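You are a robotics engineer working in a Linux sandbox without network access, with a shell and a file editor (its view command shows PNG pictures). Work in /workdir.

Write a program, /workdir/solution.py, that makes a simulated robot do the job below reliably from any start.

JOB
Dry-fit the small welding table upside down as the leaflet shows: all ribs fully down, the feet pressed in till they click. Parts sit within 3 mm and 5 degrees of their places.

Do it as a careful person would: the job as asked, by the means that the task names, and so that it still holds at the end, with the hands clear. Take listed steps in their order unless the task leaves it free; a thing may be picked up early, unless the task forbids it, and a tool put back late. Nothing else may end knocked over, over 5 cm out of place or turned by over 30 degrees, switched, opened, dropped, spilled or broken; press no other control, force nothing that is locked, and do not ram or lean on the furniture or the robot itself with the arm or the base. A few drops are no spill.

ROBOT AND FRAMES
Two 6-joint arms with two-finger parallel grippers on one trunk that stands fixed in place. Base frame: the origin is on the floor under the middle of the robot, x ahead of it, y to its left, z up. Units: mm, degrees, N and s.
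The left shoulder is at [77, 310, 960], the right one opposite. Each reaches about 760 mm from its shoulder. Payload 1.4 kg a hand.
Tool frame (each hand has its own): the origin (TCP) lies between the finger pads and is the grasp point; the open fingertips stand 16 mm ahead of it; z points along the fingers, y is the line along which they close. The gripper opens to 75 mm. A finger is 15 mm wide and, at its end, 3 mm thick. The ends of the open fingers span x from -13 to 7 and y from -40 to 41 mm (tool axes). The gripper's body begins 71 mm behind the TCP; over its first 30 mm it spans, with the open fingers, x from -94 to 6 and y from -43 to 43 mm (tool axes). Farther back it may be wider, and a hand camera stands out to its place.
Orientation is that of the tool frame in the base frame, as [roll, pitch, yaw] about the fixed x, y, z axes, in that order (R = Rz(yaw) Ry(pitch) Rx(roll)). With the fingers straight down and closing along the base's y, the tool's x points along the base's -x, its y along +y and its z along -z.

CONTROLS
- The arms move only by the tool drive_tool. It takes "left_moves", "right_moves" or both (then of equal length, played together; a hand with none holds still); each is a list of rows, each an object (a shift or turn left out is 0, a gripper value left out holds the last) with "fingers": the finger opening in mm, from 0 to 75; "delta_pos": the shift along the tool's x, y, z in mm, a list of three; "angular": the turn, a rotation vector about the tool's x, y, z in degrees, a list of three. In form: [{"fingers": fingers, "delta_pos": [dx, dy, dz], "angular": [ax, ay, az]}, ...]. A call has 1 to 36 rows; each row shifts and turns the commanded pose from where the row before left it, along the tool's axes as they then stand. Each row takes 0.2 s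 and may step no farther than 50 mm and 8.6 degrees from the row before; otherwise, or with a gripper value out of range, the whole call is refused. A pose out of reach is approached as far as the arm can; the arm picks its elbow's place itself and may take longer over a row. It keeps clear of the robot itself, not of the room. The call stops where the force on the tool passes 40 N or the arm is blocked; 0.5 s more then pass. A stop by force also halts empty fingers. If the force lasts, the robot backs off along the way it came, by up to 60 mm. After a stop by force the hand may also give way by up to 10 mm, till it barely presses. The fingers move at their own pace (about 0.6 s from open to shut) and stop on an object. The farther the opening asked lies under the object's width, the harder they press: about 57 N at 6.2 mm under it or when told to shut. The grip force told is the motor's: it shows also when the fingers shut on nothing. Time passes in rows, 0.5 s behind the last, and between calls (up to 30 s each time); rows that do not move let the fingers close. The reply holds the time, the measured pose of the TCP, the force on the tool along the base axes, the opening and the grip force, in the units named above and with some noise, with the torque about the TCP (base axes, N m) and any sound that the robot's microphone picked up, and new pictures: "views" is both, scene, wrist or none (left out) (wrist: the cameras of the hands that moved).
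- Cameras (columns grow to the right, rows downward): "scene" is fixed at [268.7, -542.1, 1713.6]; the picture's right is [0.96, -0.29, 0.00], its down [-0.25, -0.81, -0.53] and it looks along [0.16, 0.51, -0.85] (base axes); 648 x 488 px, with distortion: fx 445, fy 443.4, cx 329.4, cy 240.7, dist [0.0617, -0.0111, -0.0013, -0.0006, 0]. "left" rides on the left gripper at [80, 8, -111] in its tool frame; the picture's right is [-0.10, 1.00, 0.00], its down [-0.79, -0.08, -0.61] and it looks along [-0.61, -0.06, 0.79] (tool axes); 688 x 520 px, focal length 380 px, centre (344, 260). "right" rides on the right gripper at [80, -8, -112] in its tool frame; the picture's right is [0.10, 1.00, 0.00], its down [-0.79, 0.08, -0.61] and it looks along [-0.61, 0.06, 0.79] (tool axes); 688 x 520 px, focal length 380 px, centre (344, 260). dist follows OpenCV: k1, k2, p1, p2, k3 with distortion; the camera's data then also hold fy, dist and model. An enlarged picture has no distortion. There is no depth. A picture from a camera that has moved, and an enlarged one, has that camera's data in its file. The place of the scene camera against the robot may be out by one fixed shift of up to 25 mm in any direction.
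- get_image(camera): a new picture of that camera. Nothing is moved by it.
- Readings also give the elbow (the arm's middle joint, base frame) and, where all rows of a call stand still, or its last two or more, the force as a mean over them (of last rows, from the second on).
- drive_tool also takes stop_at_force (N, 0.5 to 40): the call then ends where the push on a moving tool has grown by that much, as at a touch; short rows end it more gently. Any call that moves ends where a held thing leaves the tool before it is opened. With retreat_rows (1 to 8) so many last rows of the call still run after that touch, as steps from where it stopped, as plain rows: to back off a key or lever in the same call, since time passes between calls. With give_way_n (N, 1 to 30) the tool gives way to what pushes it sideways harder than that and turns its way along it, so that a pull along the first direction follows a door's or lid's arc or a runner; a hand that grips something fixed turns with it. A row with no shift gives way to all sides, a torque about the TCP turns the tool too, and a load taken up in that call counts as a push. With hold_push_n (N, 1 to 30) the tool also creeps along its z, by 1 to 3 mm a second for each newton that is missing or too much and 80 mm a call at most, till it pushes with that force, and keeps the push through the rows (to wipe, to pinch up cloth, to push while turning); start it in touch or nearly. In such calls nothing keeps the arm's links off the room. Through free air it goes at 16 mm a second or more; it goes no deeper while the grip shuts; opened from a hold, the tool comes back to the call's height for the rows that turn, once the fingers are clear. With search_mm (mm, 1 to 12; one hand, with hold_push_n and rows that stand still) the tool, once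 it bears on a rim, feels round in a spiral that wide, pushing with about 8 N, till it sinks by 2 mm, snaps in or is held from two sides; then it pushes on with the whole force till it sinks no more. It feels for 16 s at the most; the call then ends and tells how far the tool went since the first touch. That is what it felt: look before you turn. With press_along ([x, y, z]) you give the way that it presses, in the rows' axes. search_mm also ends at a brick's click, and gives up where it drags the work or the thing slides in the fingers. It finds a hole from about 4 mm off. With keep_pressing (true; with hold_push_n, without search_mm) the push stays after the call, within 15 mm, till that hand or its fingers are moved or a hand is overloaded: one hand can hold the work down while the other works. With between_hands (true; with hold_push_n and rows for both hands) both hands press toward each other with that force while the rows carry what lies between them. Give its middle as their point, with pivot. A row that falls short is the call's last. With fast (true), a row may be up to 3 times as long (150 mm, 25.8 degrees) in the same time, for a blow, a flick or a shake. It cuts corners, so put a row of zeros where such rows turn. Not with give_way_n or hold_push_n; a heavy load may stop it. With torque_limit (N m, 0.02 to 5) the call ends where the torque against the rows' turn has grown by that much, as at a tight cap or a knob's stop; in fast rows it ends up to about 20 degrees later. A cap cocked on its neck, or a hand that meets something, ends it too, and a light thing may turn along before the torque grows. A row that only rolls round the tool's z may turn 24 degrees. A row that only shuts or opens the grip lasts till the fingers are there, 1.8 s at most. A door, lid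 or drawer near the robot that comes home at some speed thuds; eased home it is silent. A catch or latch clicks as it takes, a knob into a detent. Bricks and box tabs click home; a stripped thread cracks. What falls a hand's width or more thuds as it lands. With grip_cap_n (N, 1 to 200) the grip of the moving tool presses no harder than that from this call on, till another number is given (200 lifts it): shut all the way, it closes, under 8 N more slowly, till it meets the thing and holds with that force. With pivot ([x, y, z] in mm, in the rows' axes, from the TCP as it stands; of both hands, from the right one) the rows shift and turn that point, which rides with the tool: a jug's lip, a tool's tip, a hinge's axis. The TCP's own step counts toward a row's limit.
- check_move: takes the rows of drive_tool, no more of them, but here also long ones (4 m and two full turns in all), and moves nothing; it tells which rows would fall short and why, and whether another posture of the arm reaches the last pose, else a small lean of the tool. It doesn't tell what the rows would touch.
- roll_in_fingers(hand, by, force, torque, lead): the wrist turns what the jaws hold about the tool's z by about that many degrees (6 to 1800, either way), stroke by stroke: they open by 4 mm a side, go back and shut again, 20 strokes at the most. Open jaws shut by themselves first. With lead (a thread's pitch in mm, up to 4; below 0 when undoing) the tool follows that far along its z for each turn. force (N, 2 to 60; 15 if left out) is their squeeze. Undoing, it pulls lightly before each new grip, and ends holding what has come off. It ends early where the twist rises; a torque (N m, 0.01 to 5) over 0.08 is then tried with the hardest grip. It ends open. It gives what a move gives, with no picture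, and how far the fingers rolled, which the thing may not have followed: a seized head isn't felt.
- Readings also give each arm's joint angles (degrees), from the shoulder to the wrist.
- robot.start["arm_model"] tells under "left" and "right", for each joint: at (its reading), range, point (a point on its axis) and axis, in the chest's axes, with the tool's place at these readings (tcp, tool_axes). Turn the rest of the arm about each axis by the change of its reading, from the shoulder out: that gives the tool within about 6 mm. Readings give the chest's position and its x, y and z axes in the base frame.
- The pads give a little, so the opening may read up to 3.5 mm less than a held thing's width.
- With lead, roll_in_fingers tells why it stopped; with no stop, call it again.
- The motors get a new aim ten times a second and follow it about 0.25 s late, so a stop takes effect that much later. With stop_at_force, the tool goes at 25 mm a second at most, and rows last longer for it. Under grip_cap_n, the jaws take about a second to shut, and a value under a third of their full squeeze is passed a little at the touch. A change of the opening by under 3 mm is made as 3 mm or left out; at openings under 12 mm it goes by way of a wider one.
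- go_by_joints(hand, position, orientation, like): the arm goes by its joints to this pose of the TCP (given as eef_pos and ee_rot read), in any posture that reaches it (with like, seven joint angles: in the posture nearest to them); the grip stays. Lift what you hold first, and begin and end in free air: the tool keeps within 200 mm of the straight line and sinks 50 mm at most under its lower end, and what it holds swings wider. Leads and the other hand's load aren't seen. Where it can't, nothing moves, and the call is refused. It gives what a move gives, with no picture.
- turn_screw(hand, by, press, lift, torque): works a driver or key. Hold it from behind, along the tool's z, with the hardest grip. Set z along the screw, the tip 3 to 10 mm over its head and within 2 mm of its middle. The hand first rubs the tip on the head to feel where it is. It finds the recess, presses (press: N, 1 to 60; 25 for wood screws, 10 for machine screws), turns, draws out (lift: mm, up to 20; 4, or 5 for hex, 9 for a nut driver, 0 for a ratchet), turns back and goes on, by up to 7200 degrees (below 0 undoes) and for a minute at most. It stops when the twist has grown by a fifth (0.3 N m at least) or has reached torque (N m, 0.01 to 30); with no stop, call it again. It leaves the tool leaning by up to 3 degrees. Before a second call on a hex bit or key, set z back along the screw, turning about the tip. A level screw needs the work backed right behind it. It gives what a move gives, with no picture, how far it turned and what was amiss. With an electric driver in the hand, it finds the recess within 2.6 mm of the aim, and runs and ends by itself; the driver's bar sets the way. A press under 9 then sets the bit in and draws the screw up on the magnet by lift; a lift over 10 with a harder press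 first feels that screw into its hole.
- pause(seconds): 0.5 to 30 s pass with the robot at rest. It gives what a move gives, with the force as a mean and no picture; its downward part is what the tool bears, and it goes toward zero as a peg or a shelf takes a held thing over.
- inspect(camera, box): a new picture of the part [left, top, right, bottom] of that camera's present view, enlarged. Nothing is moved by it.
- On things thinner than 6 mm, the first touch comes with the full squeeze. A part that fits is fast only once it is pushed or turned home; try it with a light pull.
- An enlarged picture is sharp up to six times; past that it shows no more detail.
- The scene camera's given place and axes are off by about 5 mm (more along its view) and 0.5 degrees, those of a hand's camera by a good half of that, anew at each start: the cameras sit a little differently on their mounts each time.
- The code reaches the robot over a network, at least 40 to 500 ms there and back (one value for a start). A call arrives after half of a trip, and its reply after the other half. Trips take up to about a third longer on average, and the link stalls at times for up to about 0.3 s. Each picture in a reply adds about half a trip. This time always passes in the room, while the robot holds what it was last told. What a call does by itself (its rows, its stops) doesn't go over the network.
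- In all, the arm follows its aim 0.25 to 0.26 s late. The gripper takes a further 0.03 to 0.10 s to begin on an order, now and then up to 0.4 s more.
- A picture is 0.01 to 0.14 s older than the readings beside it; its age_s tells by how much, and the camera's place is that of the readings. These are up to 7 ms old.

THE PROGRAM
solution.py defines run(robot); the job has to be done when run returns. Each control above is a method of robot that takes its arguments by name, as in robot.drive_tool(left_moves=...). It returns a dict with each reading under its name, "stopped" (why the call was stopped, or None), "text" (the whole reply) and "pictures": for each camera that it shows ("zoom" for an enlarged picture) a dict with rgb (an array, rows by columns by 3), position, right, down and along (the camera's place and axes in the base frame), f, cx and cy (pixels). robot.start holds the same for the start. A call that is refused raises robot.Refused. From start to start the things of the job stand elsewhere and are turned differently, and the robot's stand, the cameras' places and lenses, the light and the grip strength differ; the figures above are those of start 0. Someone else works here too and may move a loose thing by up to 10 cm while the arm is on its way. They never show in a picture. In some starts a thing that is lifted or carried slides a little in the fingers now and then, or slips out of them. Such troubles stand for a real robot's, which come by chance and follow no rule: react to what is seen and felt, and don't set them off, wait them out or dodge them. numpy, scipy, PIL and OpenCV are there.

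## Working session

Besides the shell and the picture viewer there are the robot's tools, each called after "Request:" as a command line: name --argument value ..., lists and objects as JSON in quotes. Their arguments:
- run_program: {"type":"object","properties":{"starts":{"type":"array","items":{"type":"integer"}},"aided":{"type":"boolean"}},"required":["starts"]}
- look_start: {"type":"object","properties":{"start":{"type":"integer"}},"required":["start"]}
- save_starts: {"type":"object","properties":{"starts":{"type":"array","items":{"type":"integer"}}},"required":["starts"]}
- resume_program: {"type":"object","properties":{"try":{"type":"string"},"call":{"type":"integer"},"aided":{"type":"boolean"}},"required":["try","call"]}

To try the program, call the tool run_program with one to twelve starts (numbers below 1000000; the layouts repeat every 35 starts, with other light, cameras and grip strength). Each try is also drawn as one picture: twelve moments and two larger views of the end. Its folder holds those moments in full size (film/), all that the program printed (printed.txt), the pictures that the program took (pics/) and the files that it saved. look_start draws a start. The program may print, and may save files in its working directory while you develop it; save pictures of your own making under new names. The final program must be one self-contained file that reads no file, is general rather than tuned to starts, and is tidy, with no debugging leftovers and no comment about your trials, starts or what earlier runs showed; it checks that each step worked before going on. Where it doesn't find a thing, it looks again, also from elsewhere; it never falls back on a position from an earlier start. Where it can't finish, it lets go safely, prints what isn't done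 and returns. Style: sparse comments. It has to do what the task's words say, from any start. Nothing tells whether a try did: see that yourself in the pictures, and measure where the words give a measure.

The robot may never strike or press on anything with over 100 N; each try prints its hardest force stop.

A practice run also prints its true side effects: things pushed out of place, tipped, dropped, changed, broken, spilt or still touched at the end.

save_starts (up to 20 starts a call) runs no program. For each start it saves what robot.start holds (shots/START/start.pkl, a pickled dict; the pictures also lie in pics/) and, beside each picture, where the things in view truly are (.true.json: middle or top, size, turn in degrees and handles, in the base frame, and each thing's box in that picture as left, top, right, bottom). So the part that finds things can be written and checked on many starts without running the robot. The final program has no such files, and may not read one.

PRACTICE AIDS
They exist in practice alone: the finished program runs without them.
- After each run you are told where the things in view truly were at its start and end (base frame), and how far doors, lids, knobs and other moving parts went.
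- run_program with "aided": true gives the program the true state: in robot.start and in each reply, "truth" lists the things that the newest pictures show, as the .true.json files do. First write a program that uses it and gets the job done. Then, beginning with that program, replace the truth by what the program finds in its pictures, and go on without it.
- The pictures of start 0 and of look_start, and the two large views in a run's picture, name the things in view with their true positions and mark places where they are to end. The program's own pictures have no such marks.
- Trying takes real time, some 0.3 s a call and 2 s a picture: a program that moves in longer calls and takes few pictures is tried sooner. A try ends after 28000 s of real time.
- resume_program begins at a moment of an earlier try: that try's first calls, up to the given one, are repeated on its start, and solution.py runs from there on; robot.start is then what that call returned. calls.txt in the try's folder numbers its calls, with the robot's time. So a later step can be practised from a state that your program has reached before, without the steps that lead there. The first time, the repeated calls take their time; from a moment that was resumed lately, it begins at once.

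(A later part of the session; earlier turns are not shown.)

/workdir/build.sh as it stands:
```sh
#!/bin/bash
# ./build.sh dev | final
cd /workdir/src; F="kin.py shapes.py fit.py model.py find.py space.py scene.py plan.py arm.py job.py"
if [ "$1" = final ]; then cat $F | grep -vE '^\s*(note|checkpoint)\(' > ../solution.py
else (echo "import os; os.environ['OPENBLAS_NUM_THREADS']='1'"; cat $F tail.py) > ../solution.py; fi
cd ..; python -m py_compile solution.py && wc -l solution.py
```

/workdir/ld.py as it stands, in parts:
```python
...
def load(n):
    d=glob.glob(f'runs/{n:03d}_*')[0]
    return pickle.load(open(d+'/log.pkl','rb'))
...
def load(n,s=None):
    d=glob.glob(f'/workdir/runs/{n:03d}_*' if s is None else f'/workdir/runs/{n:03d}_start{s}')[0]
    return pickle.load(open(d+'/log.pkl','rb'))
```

```bash
cd /workdir && ls runs/054_start132 runs/054_start136 | head -40; ls runs/054_start132/pics | wc -l; ls runs/054_start136/pics | wc -l; head -5 runs/054_start132/calls.txt; cat m3.py; cat pn.py; cat src/tail.py
```

```text
runs/054_start132:
calls.txt
film
film.png
pics
printed.txt
solution.py

runs/054_start136:
calls.txt
film
film.png
pics
printed.txt
solution.py
1198
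1198
1 0.9 s go_by_joints
2 2.1 s go_by_joints
3 6.0 s drive_tool
4 9.0 s drive_tool
5 10.3 s drive_tool
import sys,glob,os,cv2,numpy as np
ims=[]
for a in sys.argv[1:]:
    d,ks=a.split(':'); fs=sorted((f for f in glob.glob('runs/'+d+'/pics/*.png') if not os.path.basename(f).startswith('000')),key=lambda f:int(os.path.basename(f).split('_')[0]))
    ims+=[cv2.convertScaleAbs(cv2.resize(cv2.imread(fs[int(k)-1])[:400],(516,300),interpolation=cv2.INTER_AREA),alpha=1.4) for k in ks.split(',')]
while len(ims)%3: ims.append(ims[0]*0)
cv2.imwrite('/tmp/m.png',np.vstack([np.hstack(ims[i:i+3]) for i in range(0,len(ims),3)]))
from dbg import *
import sys
n,s=int(sys.argv[1]),int(sys.argv[2])
for c in sorted(int(os.path.basename(f)[:-4]) for f in glob.glob(rdir(n,s)+'/ck/*.pkl')):
    if int(sys.argv[3])<=c<=int(sys.argv[4]): print(c,restore(rdir(n,s)+f'/ck/{c}.pkl')[2],end=' | ')
print()


import re, pickle, os, sys, time, traceback, types, json
np.set_printoptions(precision=2, suppress=True, linewidth=250)
cv2.setNumThreads(1)
CONF = json.load(open('/workdir/conf.json'))
_S = dict(calls=0, pic=0, time=0.0, log=None, events=[])


def _draw(v):
    im = cv2.convertScaleAbs(np.ascontiguousarray(v.rgb[..., ::-1]), alpha=1.4)
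    cv2.drawContours(im, cv2.findContours((~v.clear).astype(np.uint8), cv2.RETR_LIST, cv2.CHAIN_APPROX_SIMPLE)[0], -1, (255, 128, 0), 1)
    for e in v.drawn:
        for uv, a, g in zip(*e):
            cv2.line(im, tuple(np.round((uv - a * .2) * 16).astype(int)), tuple(np.round((uv + a * .2) * 16).astype(int)), (0, 255, 0) if g else (0, 0, 255), 1, cv2.LINE_AA, 4)
    return im


_view = View.__init__


def _init(v, *a):
    _view(v, *a); v.drawn, v.number = [], _S['pic']


View.__init__ = _init


def note(*a):
    if _S['log'] is None:
        _S['log'] = open('log.txt', 'w'); os.makedirs('ov', exist_ok=True)
    out = []
    for x in a:
        if isinstance(x, list) and x and isinstance(x[0], Edges):
            for e in x:
                if len(e.uv):
                    t = e.linear([])[0]
                    e.view.drawn.append((e.uv + e.normal * t[:, None], e.along, ((np.abs(e.peak - t[:, None]) < 1.2) & (e.strength > .2)).any(1)))
                cv2.imwrite('ov/%03d.jpg' % e.view.number, _draw(e.view)); out.append('#%d' % e.view.number)
        elif isinstance(x, (float, np.floating)): out.append('%.2f' % x)
        elif isinstance(x, np.ndarray): out.append('[' + ' '.join('%.1f' % y for y in x.ravel()) + ']')
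        elif isinstance(x, tuple): out.append(' '.join('%.2f' % y for y in x))
        else: out.append(str(x))
    _S['log'].write('%d %.0f ' % (_S['calls'], _S['time']) + ' '.join(out) + '\n'); _S['log'].flush()


class _Robot:
    def __init__(s, robot): s.r, s.start, s.Refused = robot, robot.start, robot.Refused

    def __getattr__(s, name):
        def call(**k):
            _S['calls'] += 1
            try: r = getattr(s.r, name)(**k)
            except s.Refused as e:
                note('REFUSED', name, str(e)[:200]); raise
            _S['time'] = r.get('time', _S['time']); _S['pic'] += len(r.get('pictures') or ())
            extra = [l for l in r['text'].split('\n') if not re.match(r'(left|right)_(eef|ee_|ft_|wrist|finger|joint|elbow|mean)|chest|time|(left|right) joints allow|stops so far|$', l)]
            if r.get('stopped') or (name not in ('get_image', 'inspect') and extra): note('REPLY', name, r.get('stopped'), '|'.join(extra)[:500])
            return r
        return call


class _P(pickle.Pickler):
    def persistent_id(s, o):
        if isinstance(o, _Robot): return 'robot'
        if isinstance(o, np.ndarray) and o.shape == (520, 688, 3): return 'x'
        if isinstance(o, type) and globals().get(o.__name__) is o and o.__module__ == __name__: return 'c' + o.__name__
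        if isinstance(o, Shape):
            for k, v in SHAPES.items():
                if v is o: return 's' + k


def checkpoint(job):
    os.makedirs('ck', exist_ok=True)
    with open('ck/%d.pkl' % _S['calls'], 'wb') as f: _P(f).dump((job, _S['calls'], _S['pic']))


def restore(path, robot=None):
    class U(pickle.Unpickler):
        def persistent_load(s, k): return robot if k == 'robot' else None if k == 'x' else globals()[k[1:]] if k[0] == 'c' else SHAPES[k[1:]]
    return U(open(path, 'rb')).load()


_run = run
_picture = Arm.picture


def _logged(a):
    p = _picture(a)
    _S['events'].append(dict(pic=_S['pic'], hand=a.hand, q=a.q, effort=a.effort, slack=a.slack, gap=a.gap, theta=a.theta, held=a.held and (a.held.kind, a.held.T)))
    pickle.dump(_S['events'], open('events.pkl', 'wb'))
    return p


Arm.picture = _logged


def run(robot):
    robot = _Robot(robot); t0 = time.process_time()
    try:
        if CONF.get('resume'):
            job, _S['calls'], _S['pic'] = min((restore('/workdir/runs/' + p + '.pkl', robot) for p in CONF['resume']), key=lambda r: sum(np.abs(a.fk(a.q)[:3, 3] - robot.start[a.hand + '_eef_pos']).sum() for a in r[0].arms))
            exec(CONF.get('exec', ''), globals(), locals())
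            if CONF.get('exp'): exec(open(CONF['exp']).read(), globals()); experiment(robot, job)
            else: job.assemble()
        elif CONF.get('exp'):
            exec(open(CONF['exp']).read(), globals()); experiment(robot)
        else:
            _run(robot)
    except Exception:
        note('CRASH', traceback.format_exc()); print(traceback.format_exc()[-60:])
    note('END cpu', time.process_time() - t0)
```

View /workdir/runs/054_start132/film.png

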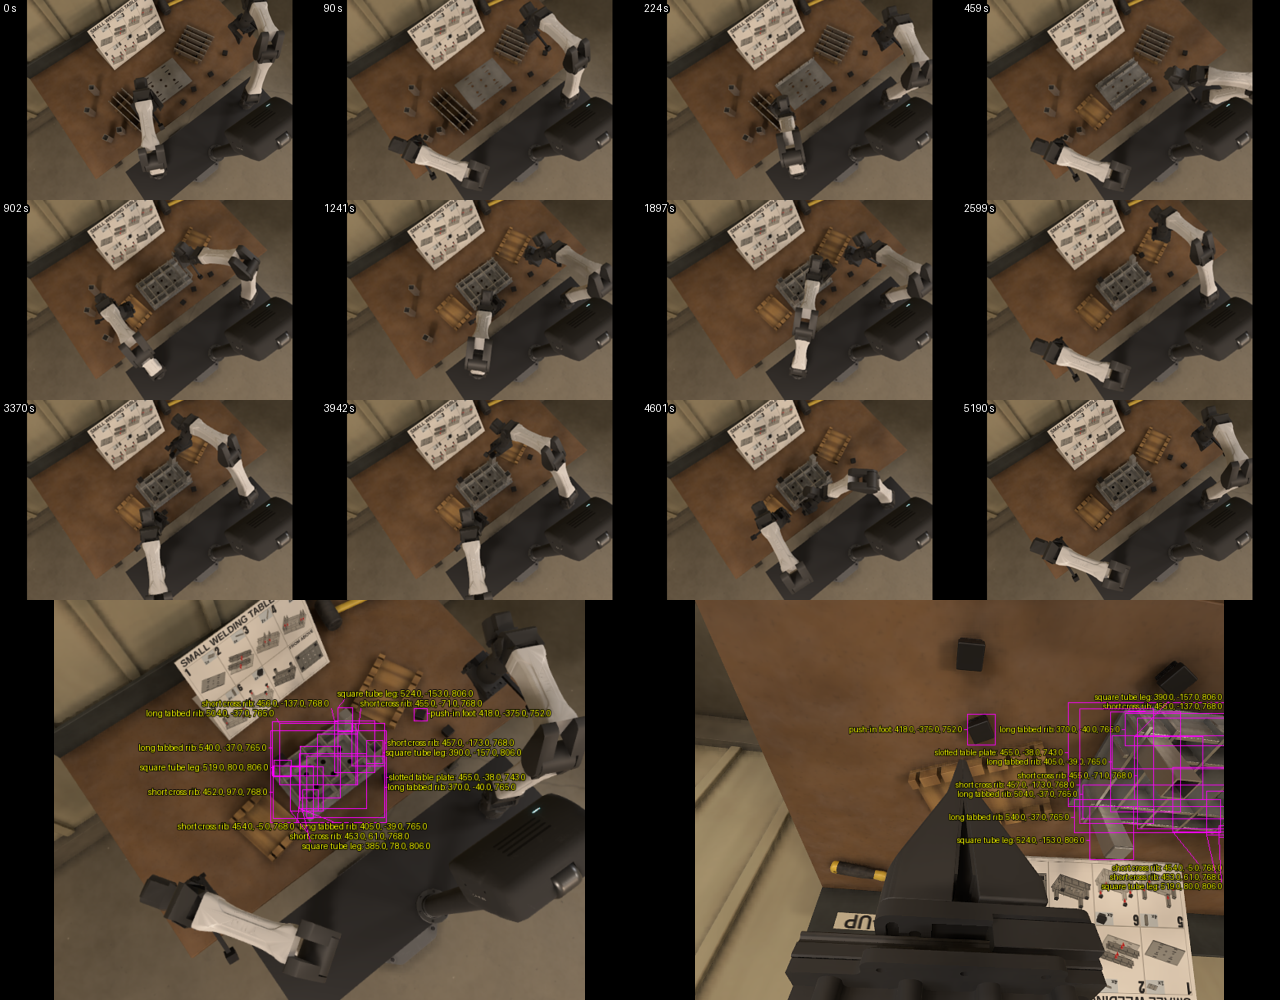

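```bash
cd /workdir && cat conf.json && ./build.sh dev && ls runs/054_start132/pics | head -8; ls runs/054_start132/pics | tail -4; ls runs/054_start132/film; awk '{print $4}' runs/054_start132/calls.txt | sort | uniq -c; cat S R L
```

```text
{"most":20}
2592 solution.py
000_left.json
000_left.png
000_right.json
000_right.png
000_scene.json
000_scene.png
007_left.json
007_left.png
996_right.json
996_right.png
998_right.json
998_right.png
00_0s.png
01_90s.png
02_224s.png
03_459s.png
04_902s.png
05_1241s.png
06_1897s.png
07_2599s.png
08_3370s.png
09_3942s.png
10_4601s.png
11_5190s.png
   1162 drive_tool
    596 get_image
     16 go_by_joints
#!/bin/bash
# S run : one line a start
for d in /workdir/runs/$(printf %03d $1)_start*; do f=$d/log.txt
echo "${d##*start}: ins $(grep -c ' seen ' $f) snap $(grep -c 'heard: snap' $f) hops $(grep -c HOP $f) stops $(grep -c 'passed its limit' $f) $(grep -E 'TROUBLE|CRASH' $f | sed -E 's/^([0-9]+) [0-9]+ (TROUBLE )?/\1:/; s/Trouble//; s/Traceback.*//; s/<<.*//' | cut -c1-50 | tr '\n' ' ') $(grep END $f)"; done
#!/bin/bash
# R run start : recovery story
f=/workdir/runs/$(printf %03d $1)_start$2/log.txt
echo "== $2 ins $(grep -c ' seen ' $f)"; awk '/ FORCED /{printf "\n%s F-%s %d,%d,%d ", $1,$4,substr($5,2),$6,$7} / TROUBLE Lost/{printf "L@%s ", $6} / SEEK /{printf "S(%d %.2f %d|%d,%d,%d|%d) ", $5,$6,$7,substr($8,2),$9,$10,$11} / HOP .* False [0-9.]+ \[[^]]*\] False/{printf "R%d ", $7} / offered /{printf "H "} / dragged /{printf "D "} / TROUBLE [^L]/{s=$0; sub(/.*TROUBLE /,"",s); sub(/\[<.*/,"",s); gsub(/Trouble|[()\047]/,"",s); printf "!%s:%s ", $1, substr(s,1,28)} END{print ""}' $f | cut -c1-${W:-420}
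#!/bin/bash
# L run start [pattern] [tail]
grep -E "${3:-HOP|landed|pushed|upright|seen|check|lowered|poised|press |REPLY|CRASH|Trouble|END}" /workdir/runs/$(printf %03d $1)_start$2/log.txt | cut -c1-${W:-110} | tail -${4:-40}
```

Request:
run_program --starts '[132,136]'

```text
start 132: the program ran to its end; ended at 2191 s after 730 calls; force stops 0; side effects: none; picture: runs/055_start132/film.png
truly, at the start (base frame, mm): slotted table plate middle [462.0, -38.0, 743.0], turned -89.0 degrees; long tabbed rib middle [411.0, 269.0, 773.0], turned 10.0 degrees; long tabbed rib middle [417.0, 233.0, 773.0], turned 10.0 degrees; long tabbed rib middle [424.0, 198.0, 773.0], turned 10.0 degrees; long tabbed rib middle [430.0, 162.0, 773.0], turned 10.0 degrees; short cross rib middle [508.0, -262.0, 770.0], turned 25.0 degrees; short cross rib middle [523.0, -295.0, 770.0], turned 25.0 degrees; short cross rib middle [539.0, -328.0, 770.0], turned 25.0 degrees; short cross rib middle [554.0, -360.0, 770.0], turned 25.0 degrees; short cross rib middle [570.0, -393.0, 770.0], turned 25.0 degrees; short cross rib middle [585.0, -425.0, 770.0], turned 25.0 degrees; square tube leg middle [362.0, 336.0, 800.0], turned -28.0 degrees; square tube leg middle [371.0, 417.0, 800.0], turned -63.0 degrees; square tube leg middle [654.0, 325.0, 800.0], turned -36.0 degrees; square tube leg middle [558.0, 415.0, 800.0], turned 136.0 degrees; push-in foot middle [328.0, -303.0, 752.0], turned -98.0 degrees
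truly, at the end (base frame, mm): slotted table plate middle [457.0, -40.0, 743.0], turned -88.0 degrees; long tabbed rib middle [371.0, -43.0, 765.0], turned -88.0 degrees; long tabbed rib middle [407.0, -42.0, 765.0], turned -88.0 degrees; long tabbed rib middle [505.0, -39.0, 765.0], turned -88.0 degrees; long tabbed rib middle [541.0, -38.0, 765.0], turned 92.0 degrees; short cross rib middle [455.0, -7.0, 768.0], turned 2.0 degrees; short cross rib middle [457.0, -73.0, 768.0], turned 2.0 degrees; short cross rib middle [452.0, 95.0, 768.0], turned 2.0 degrees; short cross rib middle [453.0, 59.0, 768.0], turned 2.0 degrees; short cross rib middle [459.0, -139.0, 768.0], turned 2.0 degrees; short cross rib middle [460.0, -175.0, 768.0], turned 2.0 degrees; square tube leg middle [520.0, 79.0, 806.0], turned -88.0 degrees; square tube leg middle [526.0, -156.0, 806.0], turned -178.0 degrees; square tube leg middle [392.0, -160.0, 806.0], turned -88.0 degrees; square tube leg middle [386.0, 75.0, 806.0], turned 92.0 degrees; push-in foot middle [386.0, 75.0, 866.0], turned -88.0 degrees
The table is dry-fitted.

start 136: the program ran to its end; ended at 1580 s after 636 calls; force stops 0; side effects: none; picture: runs/055_start136/film.png
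truly, at the start (base frame, mm): slotted table plate middle [455.0, 9.0, 743.0], turned -179.0 degrees; long tabbed rib middle [390.0, 292.0, 773.0], turned 0.0 degrees; long tabbed rib middle [389.0, 256.0, 773.0], turned 0.0 degrees; long tabbed rib middle [389.0, 220.0, 773.0], turned 0.0 degrees; long tabbed rib middle [389.0, 184.0, 773.0], turned 0.0 degrees; short cross rib middle [538.0, -208.0, 770.0], turned -10.0 degrees; short cross rib middle [532.0, -243.0, 770.0], turned -10.0 degrees; short cross rib middle [526.0, -279.0, 770.0], turned -10.0 degrees; short cross rib middle [519.0, -314.0, 770.0], turned -10.0 degrees; short cross rib middle [513.0, -350.0, 770.0], turned -10.0 degrees; short cross rib middle [507.0, -385.0, 770.0], turned -10.0 degrees; square tube leg middle [461.0, 390.0, 800.0], turned 176.0 degrees; square tube leg middle [292.0, 555.0, 800.0], turned -73.0 degrees; square tube leg middle [603.0, 237.0, 800.0], turned 118.0 degrees; square tube leg middle [391.0, 491.0, 800.0], turned 71.0 degrees; push-in foot middle [380.0, -274.0, 752.0], turned 106.0 degrees
truly, at the end (base frame, mm): slotted table plate middle [374.0, 13.0, 743.0], turned -179.0 degrees; long tabbed rib middle [373.0, 62.0, 765.0], turned 1.0 degrees; long tabbed rib middle [373.0, 98.0, 765.0], turned 0.0 degrees; long tabbed rib middle [374.0, -36.0, 765.0], turned 1.0 degrees; long tabbed rib middle [374.0, -72.0, 765.0], turned 1.0 degrees; short cross rib middle [239.0, 12.0, 768.0], turned 91.0 degrees; short cross rib middle [275.0, 12.0, 768.0], turned 90.0 degrees; short cross rib middle [473.0, 14.0, 768.0], turned 91.0 degrees; short cross rib middle [508.0, 14.0, 768.0], turned 91.0 degrees; short cross rib middle [341.0, 13.0, 768.0],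 turned 91.0 degrees; short cross rib middle [407.0, 13.0, 768.0], turned 91.0 degrees; square tube leg middle [257.0, -55.0, 806.0], turned 91.0 degrees; square tube leg middle [490.0, 81.0, 806.0], turned -89.0 degrees; square tube leg middle [256.0, 79.0, 806.0], turned 1.0 degrees; square tube leg middle [491.0, -53.0, 806.0], turned 1.0 degrees; push-in foot middle [257.0, -55.0, 866.0], turned -179.0 degrees
The table is dry-fitted.
```

```bash
cd /workdir; ./S 55; ./R 55 132; cat > m4.py <<'E'
import sys,glob,os,cv2,numpy as np
d,a,b=sys.argv[1],int(sys.argv[2]),int(sys.argv[3]); step=int(sys.argv[4]) if len(sys.argv)>4 else 1; hand=sys.argv[5] if len(sys.argv)>5 else ''
fs=sorted((f for f in glob.glob('runs/'+d+'/pics/*'+hand+'.png') if a<=int(os.path.basename(f).split('_')[0])<=b),key=lambda f:int(os.path.basename(f).split('_')[0]))[::step]
n=3 if len(fs)<=12 else 4 if len(fs)<=20 else 5; w=1560//n; h=w*400//688
ims=[]
for f in fs[:35]:
    im=cv2.convertScaleAbs(cv2.resize(cv2.imread(f)[:400],(w,h),interpolation=cv2.INTER_AREA),alpha=1.5)
    cv2.putText(im,os.path.basename(f)[:-4],(4,14),0,0.5,(0,255,255),1); ims.append(im)
while len(ims)%n: ims.append(ims[0]*0)
cv2.imwrite('/tmp/m.png',np.vstack([np.hstack(ims[i:i+n]) for i in range(0,len(ims),n)])); print(len(fs))
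E
ls runs/054_start132/pics/*.png | sed 's/.*\///; s/.png//; s/_left/l/; s/_right/r/' | sort -n | awk '{n=$1+0; if (n>380 && n<900) printf "%s ", $1}'; echo;  ls runs/054_start136/pics/*.png | sed 's/.*\///; s/.png//; s/_left/l/; s/_right/r/' | sort -n | awk '{n=$1+0; if (n>380 && n<700) printf "%s ", $1}'
```

```text
132: ins 18 snap 4 hops 23 stops 0 309:('the part or the plate is out of sight') [<Fr 383:Lost leg insert 483:Lost leg insert  730 2190 END cpu 102.36
136: ins 18 snap 4 hops 19 stops 0 152:Lost long pick  636 1580 END cpu 78.80
== 132 ins 18
!309:the part or the plate is out L@insert S(183 0.88 0|378,323,799|0) L@insert S(179 0.85 0|633,443,753|90) R11 H 
387l 388r 394l 395r 406l 407r 414l 415r 427l 428r 432l 433r 437l 438r 449l 450r 456l 457r 468l 469r 471l 473l 484l 488r 493r 498r 501l 508l 511l 520l 528l 529r 531l 532r 542l 543r 547l 548r 552r 560r 561l 563r 564l 574r 575l 579r 580l 584l 591l 592r 596l 597r 606l 607r 611l 612r 614l 622l 623r 628l 629r 637l 638r 644l 645r 658l 659r 662l 663r 668l 669r 681l 682r 688l 689r 701l 702r 704l 707l 717l 725l 726r 728l 729r 736l 737r 741l 742r 744l 751l 752r 753l 754r 757l 758r 766l 767r 777l 778r 781r 788r 789l 790r 791l 793r 794l 805r 806l 809r 810l 816r 817l 820r 821l 822r 823l 825r 826l 831r 832l 835r 836l 842r 843l 845r 847r 856r 862r 863l 864r 865l 867r 868l 876r 877l 880r 881l 890r 891l 894r 895l 897r 898l 
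387r 388l 390r 391l 397r 398l 402r 403l 408l 416l 417r 419l 420r 430l 431r 435l 436r 439l 450l 452l 454l 456l 458l 461l 464l 469l 478l 480l 482l 484l 486l 488l 493l 495l 497l 499l 501l 503l 508l 510l 512l 514l 516l 518l 520l 522l 524l 526l 528l 531r 533r 535r 537r 539r 541r 543r 546r 548r 550r 552r 555l 563l 564r 566l 567r 575l 576r 580l 581r 583l 595l 597l 599l 601l 603l 605l 607l 617l 618r 620l 621r 629l 630r 634l 635r 639l 642l 644l 646l 648l 650l 654l 656l 658l 660l 662l 665l 669l 671l 673l 675l 677l 679l 684l 686l 688l 690l 692l 694l 696l 698l 
```

```bash
cd /workdir && python m4.py 054_start136 408 490
```

```text
24
```

View /tmp/m.png

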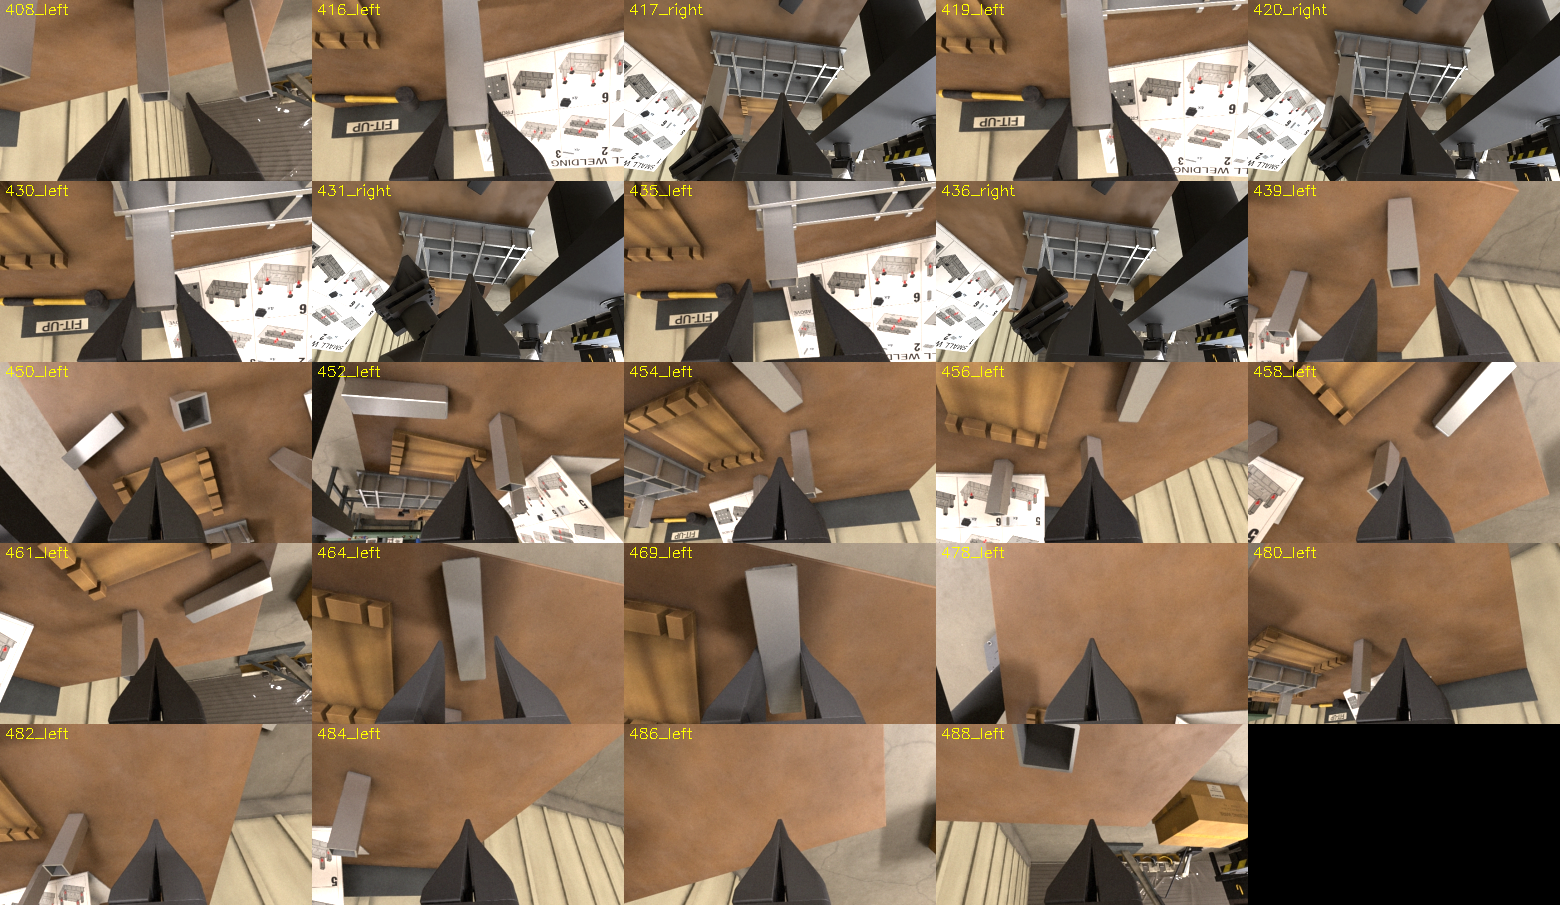

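```bash
cd /workdir && sed -n '437,480p' runs/054_start136/calls.txt | tr '\n' ';'; echo; python - <<'E'
import json,glob
for k in (439,450,464,469,478,480,482):
    f=glob.glob(f'runs/054_start136/pics/{k}_*.json')[0]; d=json.load(open(f)); print(k,{a:d[a] for a in d if a in('position','along')})
E
cat src/arm.py; python m4.py 054_start132 449 564
```

```text
437 1132.2 s drive_tool;438 1135.2 s drive_tool;439 1135.2 s get_image;440 1142.1 s drive_tool;441 1142.1 s get_image;442 1147.5 s drive_tool;443 1147.6 s get_image;444 1153.8 s drive_tool;445 1153.9 s get_image;446 1161.0 s drive_tool;447 1161.0 s get_image;448 1167.0 s drive_tool;449 1167.1 s get_image;450 1189.6 s drive_tool;451 1190.3 s drive_tool;452 1191.7 s drive_tool;453 1191.8 s get_image;454 1196.0 s drive_tool;455 1196.1 s get_image;456 1199.5 s drive_tool;457 1199.6 s get_image;458 1203.4 s drive_tool;459 1203.4 s get_image;460 1206.0 s drive_tool;461 1206.1 s get_image;462 1209.3 s drive_tool;463 1209.4 s get_image;464 1212.8 s drive_tool;465 1212.9 s get_image;466 1216.3 s drive_tool;467 1216.4 s get_image;468 1220.2 s drive_tool;469 1220.2 s get_image;470 1224.2 s drive_tool;471 1224.2 s get_image;472 1227.2 s drive_tool;473 1227.3 s get_image;474 1229.7 s drive_tool;475 1231.2 s drive_tool;476 1231.2 s get_image;477 1235.5 s drive_tool;478 1235.5 s get_image;479 1238.9 s drive_tool;480 1239.0 s get_image;
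439 {'position': [161.0, 528.7, 969.1], 'along': [0.8396, 0.215, -0.4988]}
450 {'position': [434.4, 424.9, 1046.6], 'along': [-0.1503, -0.4419, -0.8844]}
464 {'position': [236.2, 379.7, 922.3], 'along': [0.5599, 0.1014, -0.8223]}
469 {'position': [235.7, 379.6, 898.8], 'along': [0.5539, 0.0964, -0.827]}
478 {'position': [401.3, 609.7, 1049.3], 'along': [0.093, -0.4524, -0.887]}
480 {'position': [215.2, 680.7, 943.4], 'along': [0.7756, -0.5136, -0.367]}
482 {'position': [253.6, 566.0, 1007.0], 'along': [0.763, -0.0555, -0.6439]}


class Trouble(Exception):
    pass


class Snag(Trouble):
    """A step has failed, though everything is known to be where it is."""


class Lost(Trouble):
    """A part has left the fingers, or is not where it was."""


class Arm(Model):
    STIFFNESS = np.array([75, 75, 75, 10, 10, 10.0])
    FRICTION = np.array([0.3, 0.8, 0.6, 0.5, 0.4, 0.4])
    SHAKE = FRICTION * (1, 1, -1, 1, 1, 1)

    def __init__(self, robot, hand):
        super().__init__(robot.start, hand)
        self.robot, self.hand, self.side = robot, hand, 1 if hand == 'left' else -1
        self.mount = inv(read_pose(robot.start, hand)) @ camera_pose(robot.start['pictures'][hand])
        self.tool, self.held, self.load, self.partner = Node(np.eye(4)), None, 0.0, None
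        self.clicked = self.bumped = False
        self.q, self.slack, self.effort = self.solve(read_pose(robot.start, hand)), *np.zeros((2, 6))
        self.read(robot.start)
        self.sync()

    def read(self, reply, shaken=False):
        q = self.solve(read_pose(reply, self.hand))
        self.slack, self.q = np.clip(self.slack + (q - self.q) / 0.3, -1, 1) * (not shaken), q
        self.gap = reply[self.hand + '_finger_gap']
        self.clicked |= 'snap' in reply['text'] or 'click' in reply['text']
        self.expect(self.tool, q, self.gravity(q) - self.effort, self.slack)

    def sync(self):
        """Sets the commanded pose to the measured one, after a call that did not run to its end."""
        q = np.clip(self.q + self.spring(self.carrying(self.q)), self.LOW + 1, self.HIGH - 1)
        for lift in (0, 4, 12):
            T = shifted(self.fk(q), (0, 0, lift))
            position, angles = T[:3, 3].round(1), Rot.from_matrix(T[:3, :3]).as_euler('xyz', degrees=True).round(1)
            try:
                reply = self.robot.go_by_joints(hand=self.hand, position=position.tolist(), orientation=angles.tolist())
            except self.robot.Refused:
                continue
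            self.command = frame(position, Rot.from_euler('xyz', angles, degrees=True).as_rotvec(degrees=True))
            break
        else:
            self.command, reply = self.fk(self.q), self.robot.pause(seconds=0.5)
        self.effort = self.carrying(self.q)
        self.read(reply)

    def exerting(self, q, point, force, twist=0.0):
        """The joint torques (N m) that exert a force at a point of the tool frame, and a torque about the vertical."""
        J = self.jacobian(q, apply(self.fk(q), point))
        force = np.asarray(force, float) @ self.ends(self.theta)[0][:3, :3]
        return (J[..., :3] * force[..., None, :]).sum(-1) / 1000 + J[..., 5] * twist

    def carrying(self, q):
        middle = apply(self.held.T, self.held.shape.hull.mean(0)) if self.held else np.zeros(3)
        return self.exerting(q, middle, (0, 0, self.load))

    def spring(self, effort):
        return np.degrees(effort / self.STIFFNESS)

    def joints_for(self, T, extra=0.0):
        q = self.aim(T)
        return self.aim(T, self.gravity(q) - self.carrying(q) - extra)

    def rows_to(self, q):
        """Rows from the commanded pose to these joints. The robot rounds each row; what is lost goes into the next."""
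        D = inv(self.command) @ self.fk(q)
        count = 1 + int(max(np.linalg.norm(D[:3, 3]) / 42, np.linalg.norm(rotv(D)) / 7.5))
        for T in self.fk(np.linspace(self.solve(self.command), q, count + 1)[1:]):
            step = twist(inv(self.command) @ T)
            shift, turn = step[:3].round(1), step[3:].round(2)
            self.command = self.command @ frame(shift, turn)
            yield {'delta_pos': shift.tolist(), 'angular': turn.tolist()}

    def play(self, qs, extra=0.0, fingers=None, nudge=0.0, shaken=False):
        """Takes the arm through joint readings, one a row, with a lead for the load and the extra torques."""
        efforts = self.carrying(qs) + extra
        aims = np.clip(qs + self.spring(efforts) + nudge, self.LOW + 0.5, self.HIGH - 0.5)
        rows = [row for q in aims for row in self.rows_to(q)]
        if fingers is not None:
            rows[0]['fingers'] = fingers
        self.effort = efforts[-1]
        return all(self.drive(rows[i:i + 36], shaken) for i in range(0, len(rows), 36))

    def drive(self, rows, shaken=False):
        """Tells whether the rows ran to their end. A stop sets both arms' commanded poses back."""
        try:
            reply = self.robot.drive_tool(**{self.hand + '_moves': rows})
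        except self.robot.Refused:
            self.sync()
            raise Trouble('a move was refused')
        self.read(reply, shaken)
        self.bumped = bool(reply['stopped']) and 'left the tool' not in reply['stopped']
        dropped = [arm.let_go() for arm in (self, self.partner) if arm.held and reply[arm.hand + '_finger_gap'] < 0.8]
        short = reply['stopped'] or 'out of reach' in reply['text']
        if short:
            self.sync()
        if reply['stopped']:
            self.partner.sync()
        if dropped:
            raise Lost(dropped[0])
        return not short

    def let_go(self):
        part, self.held, self.load = self.held, None, 0.0
        part.T, part.parent = part.world, None
        return part

    def glide(self, qs, extra=0.0, fingers=None, settle=False):
        """Plays a path with a lead for the joints' friction, or ends it in a fading shake that takes the friction out."""
        heading = np.diff(np.vstack([self.q, qs]), axis=0) * self.LEVER
        nudge = 0.8 * self.FRICTION * np.tanh(heading / (0.05 * np.linalg.norm(heading, axis=1, keepdims=True) + 0.1))
        if settle:
            shake = np.r_[np.linspace(1.7, 0.3, 14) * (-1) ** np.arange(14), 0]
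            qs, nudge = np.vstack([qs, np.tile(qs[-1], (15, 1))]), np.vstack([nudge, shake[:, None] * self.SHAKE])
        return self.play(qs, extra, fingers, nudge, settle)

    def line(self, T, step=6.0, **options):
        """Moves the tool straight to its true pose T."""
        d = twist(inv(self.tool.T) @ T)
        count = 1 + int(max(np.linalg.norm(d[:3]), 3 * np.linalg.norm(d[3:])) / step)
        return self.glide(self.joints_for(between(self.tool.T, T, np.linspace(0, 1, count + 1)[1:])), **options)

    def swing(self, T, fingers=None):
        """Moves by the joints, for use high over the bench."""
        return self.travel(np.linspace(self.q, self.joints_for(T), 30), np.full(30, 40.0), fingers)

    def bear(self, poses, point, forces, twist=0.0, shake=0.0):
        """Goes through tool poses while exerting forces at a point of the tool frame; shaking takes the friction out."""
        extra = self.exerting(self.aim(poses), point, forces, twist)
        shake = shake * (-1) ** np.arange(len(poses)) * np.minimum(np.arange(len(poses))[::-1] / 3, 1)
        return self.play(self.joints_for(poses, extra), extra, None, shake[:, None] * self.SHAKE, shake.any())

    def travel(self, qs, clearance, fingers=None, settle=False):
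        """Follows a planned way, slowly at its ends and where it is narrow."""
        along = np.r_[0, np.cumsum(np.linalg.norm(np.diff(qs, axis=0) * self.LEVER, axis=1))]
        limit = np.clip(clearance * 1.3, 8, 34 if self.held else 46)
        limit[[0, -1]] = 6
        pace = np.sqrt((limit ** 2 + 16 * np.abs(along[:, None] - along)).min(1))
        rows = np.r_[0, np.cumsum(np.diff(along) * 2 / (pace[1:] + pace[:-1]))]
        at = np.linspace(0, rows[-1], 2 + int(rows[-1]))[1:]
        return self.glide(np.array([np.interp(at, rows, q) for q in qs.T]).T, fingers=fingers, settle=settle)

    def hold_still(self, T, point=(0, 0, 0), within=0.9):
        """Brings a point of the tool frame to rest where the pose T has it."""
        for attempt in range(3):
            self.line(T, settle=True)
            off = np.linalg.norm((apply(self.tool.T, point) - apply(T, point)) * (1, 1, 0.3))
            note('  still', apply(self.tool.T, point) - apply(T, point), (self.q - self.joints_for(T)) * 10)
            if off < within:
                break
            if off > 2.5 and attempt == 1:
                note('RESYNC')
                self.sync()

    def press(self, T, point):
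        """Presses straight down with a point of the tool frame, harder and harder, till just past a click."""
        force = np.zeros(3)
        for push in range(6, 31, 4):
            last, force[2] = self.clicked, -push
            going = self.bear(np.array([T] * 3), point, force)
            note('press', push, apply(self.tool.T, point) - apply(T, point), self.clicked)
            if last or not going:
                break
            force[:2] += 0.25 * (apply(T, point) - apply(self.tool.T, point))[:2]
        if going:
            self.bear(np.array([T] * 5), point, np.outer(np.linspace(0.8, 0, 5), force))
        return self.clicked

    def grip(self, opening):
        for _ in range(4):
            if self.drive([{'fingers': opening}, {}]) and self.gap > opening - 4:
                break

    def picture(self):
        return self.robot.get_image(camera=self.hand)['pictures'][self.hand]

    def view(self, shot=None):
        """A new picture, tied to the hand, or the view of a shot (picture, readings, opening) with a pose of its own."""
        if shot:
            view = View(shot[0], self.expect(Node(np.eye(4)), *shot[1]), self.mount, shot[2])
        else:
            view = View(self.picture(), self.expect(self.tool, *self.tool.reading), self.mount, self.gap)
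        view.arm = self
        return view

    def balls(self):
        held = self.held and (self.held.shape, self.held.T)
        return arm_balls(self, self.q, self.tool.T, self.gap, held)


def circling(count, force):
    """Level forces that go round in eight rows, swelling and fading."""
    angle, swell = np.arange(count) * np.pi / 4, np.abs(np.sin(np.linspace(0, np.pi, count))) ** 0.5
    return np.c_[np.cos(angle), np.sin(angle), 0 * angle] * force * swell[:, None]


class Seat:
    """Leads a held part into its place on a base."""

    def __init__(self, arm, base, place):
        self.arm, self.base, self.way = arm, base, KINDS[arm.held.kind]
        self.end = frame(-self.way.height * UP)
        self.place = place @ self.end
        entry = self.way.entry
        self.toward = np.sign(apply(inv(base.T @ place), arm.base)) * entry.axes
        self.short, self.tilt = self.toward * entry.short, np.cross(UP, self.toward * entry.tilt)
        self.above = self.way.depth + 4 + entry.axes[0] * entry.tilt / 4

    def pose(self, height, short=0.0, lean=0.0, wiggle=0.0):
        """The part with its lower end that high, short of its place and leaning by shares of the usual, and turned."""
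        off = frame(height * UP - short * self.short, lean * self.tilt + wiggle * UP)
        return self.base.T @ self.place @ off @ inv(self.end)

    def tool(self, *pose):
        return self.pose(*pose) @ inv(self.arm.held.T)

    def offset(self):
        """Where the part's lower end is against its place, and how it is turned."""
        return twist(inv(self.base.T @ self.place) @ self.arm.held.world @ self.end)

    def astray(self, by=7):
        return np.linalg.norm(self.offset()[:2]) > by

    @property
    def tip(self):
        return (self.arm.held.T @ self.end)[:3, 3]

    def push(self, poses, forces, shake=1.0):
        tools = np.array([self.tool(*pose) for pose in poses])
        return self.arm.bear(tools, self.tip, forces @ self.pose(0)[:3, :3].T, 0, shake)

    def poise(self, within):
        self.arm.hold_still(self.tool(self.above, 1, 1), self.tip, within)
        note('poised', self.offset())

    def land(self):
        self.arm.hold_still(self.tool(6), self.tip, 2)
        self.push([(z,) for z in (4, 2, 0, -1, -2, -2, -2, -2)], -np.outer([0, 0, 0, 0, 0.5, 1, 1.5, 1.5], UP), 0.8)
        note('set down', self.offset())

    def enter(self):
        """A tilted part is set on the rim short of its place, pushed till its low edge meets the far side, and righted."""
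        depth, entry, load = self.way.depth, self.way.entry, self.way.entry.load
        if not entry.short:
            self.push([(depth + z,) for z in (2, 1, 0, -1, -2, -3, -4, -6, -8, -10, -10)], np.zeros(3), 0.7)
            note('landed', self.offset())
            return
        poses = [(depth + z, 1, 1) for z in (3, 2, 1, 0, -1, -1, -1, -1, -1)]
        self.push(poses, -np.outer([0] * 5 + [0.2, 0.5, 0.8, 1], load * UP), 0.7)
        note('landed', self.offset())
        shove, beyond = entry.shove * self.toward, -entry.beyond / entry.short
        rising, fading = np.minimum(np.arange(1, 15) / 9, 1), np.maximum(np.linspace(1, -0.5, 13), 0)
        poses = [(depth - 1, beyond * share, 1, self.way.rib * np.sin(k * np.pi / 3)) for k, share in enumerate(rising)]
        self.push(poses, np.outer(rising, shove) - load * UP)
        note('pushed', self.offset())
        if self.astray(22):
            return
        top, righted = min(self.offset()[2], depth - 2), np.minimum(np.arange(13) / 6, 1)
        poses = [(max(top - 3 * k, 0), beyond * share, 1 - k) for k, share in zip(righted, fading)]
        self.push(poses, np.outer(fading, shove) - 2.5 * UP)
        note('upright', self.offset())

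    def lower(self, enough):
        """Lets the part down, and works it round where it sticks."""
        height, stuck = self.offset()[2], 0
        while height > enough and stuck < 3 and not self.astray():
            if stuck:
                poses = [(max(height - 5, 0), 0, 0, np.sin(k * 1.2)) for k in range(17)]
                self.push(poses, circling(17, 1.5 + stuck) - 3 * UP)
            else:
                self.push([(max(height - 3 * k, -1),) for k in range(1, 6)], -3 * UP)
            before, height = height, self.offset()[2]
            stuck = stuck + 1 if before - height < 2 else 0
            note('lowered', self.offset())

    def back_out(self):
        height = self.offset()[2]
        if self.astray(15):
            self.arm.line(shifted(self.arm.tool.T, (self.above + 3 - height) * UP), step=4)
        else:
            count = 4 + max(int((self.way.depth - height) / 4), 0)
            self.push([(z,) for z in np.linspace(height, self.above, count)], np.zeros(3))
29
```

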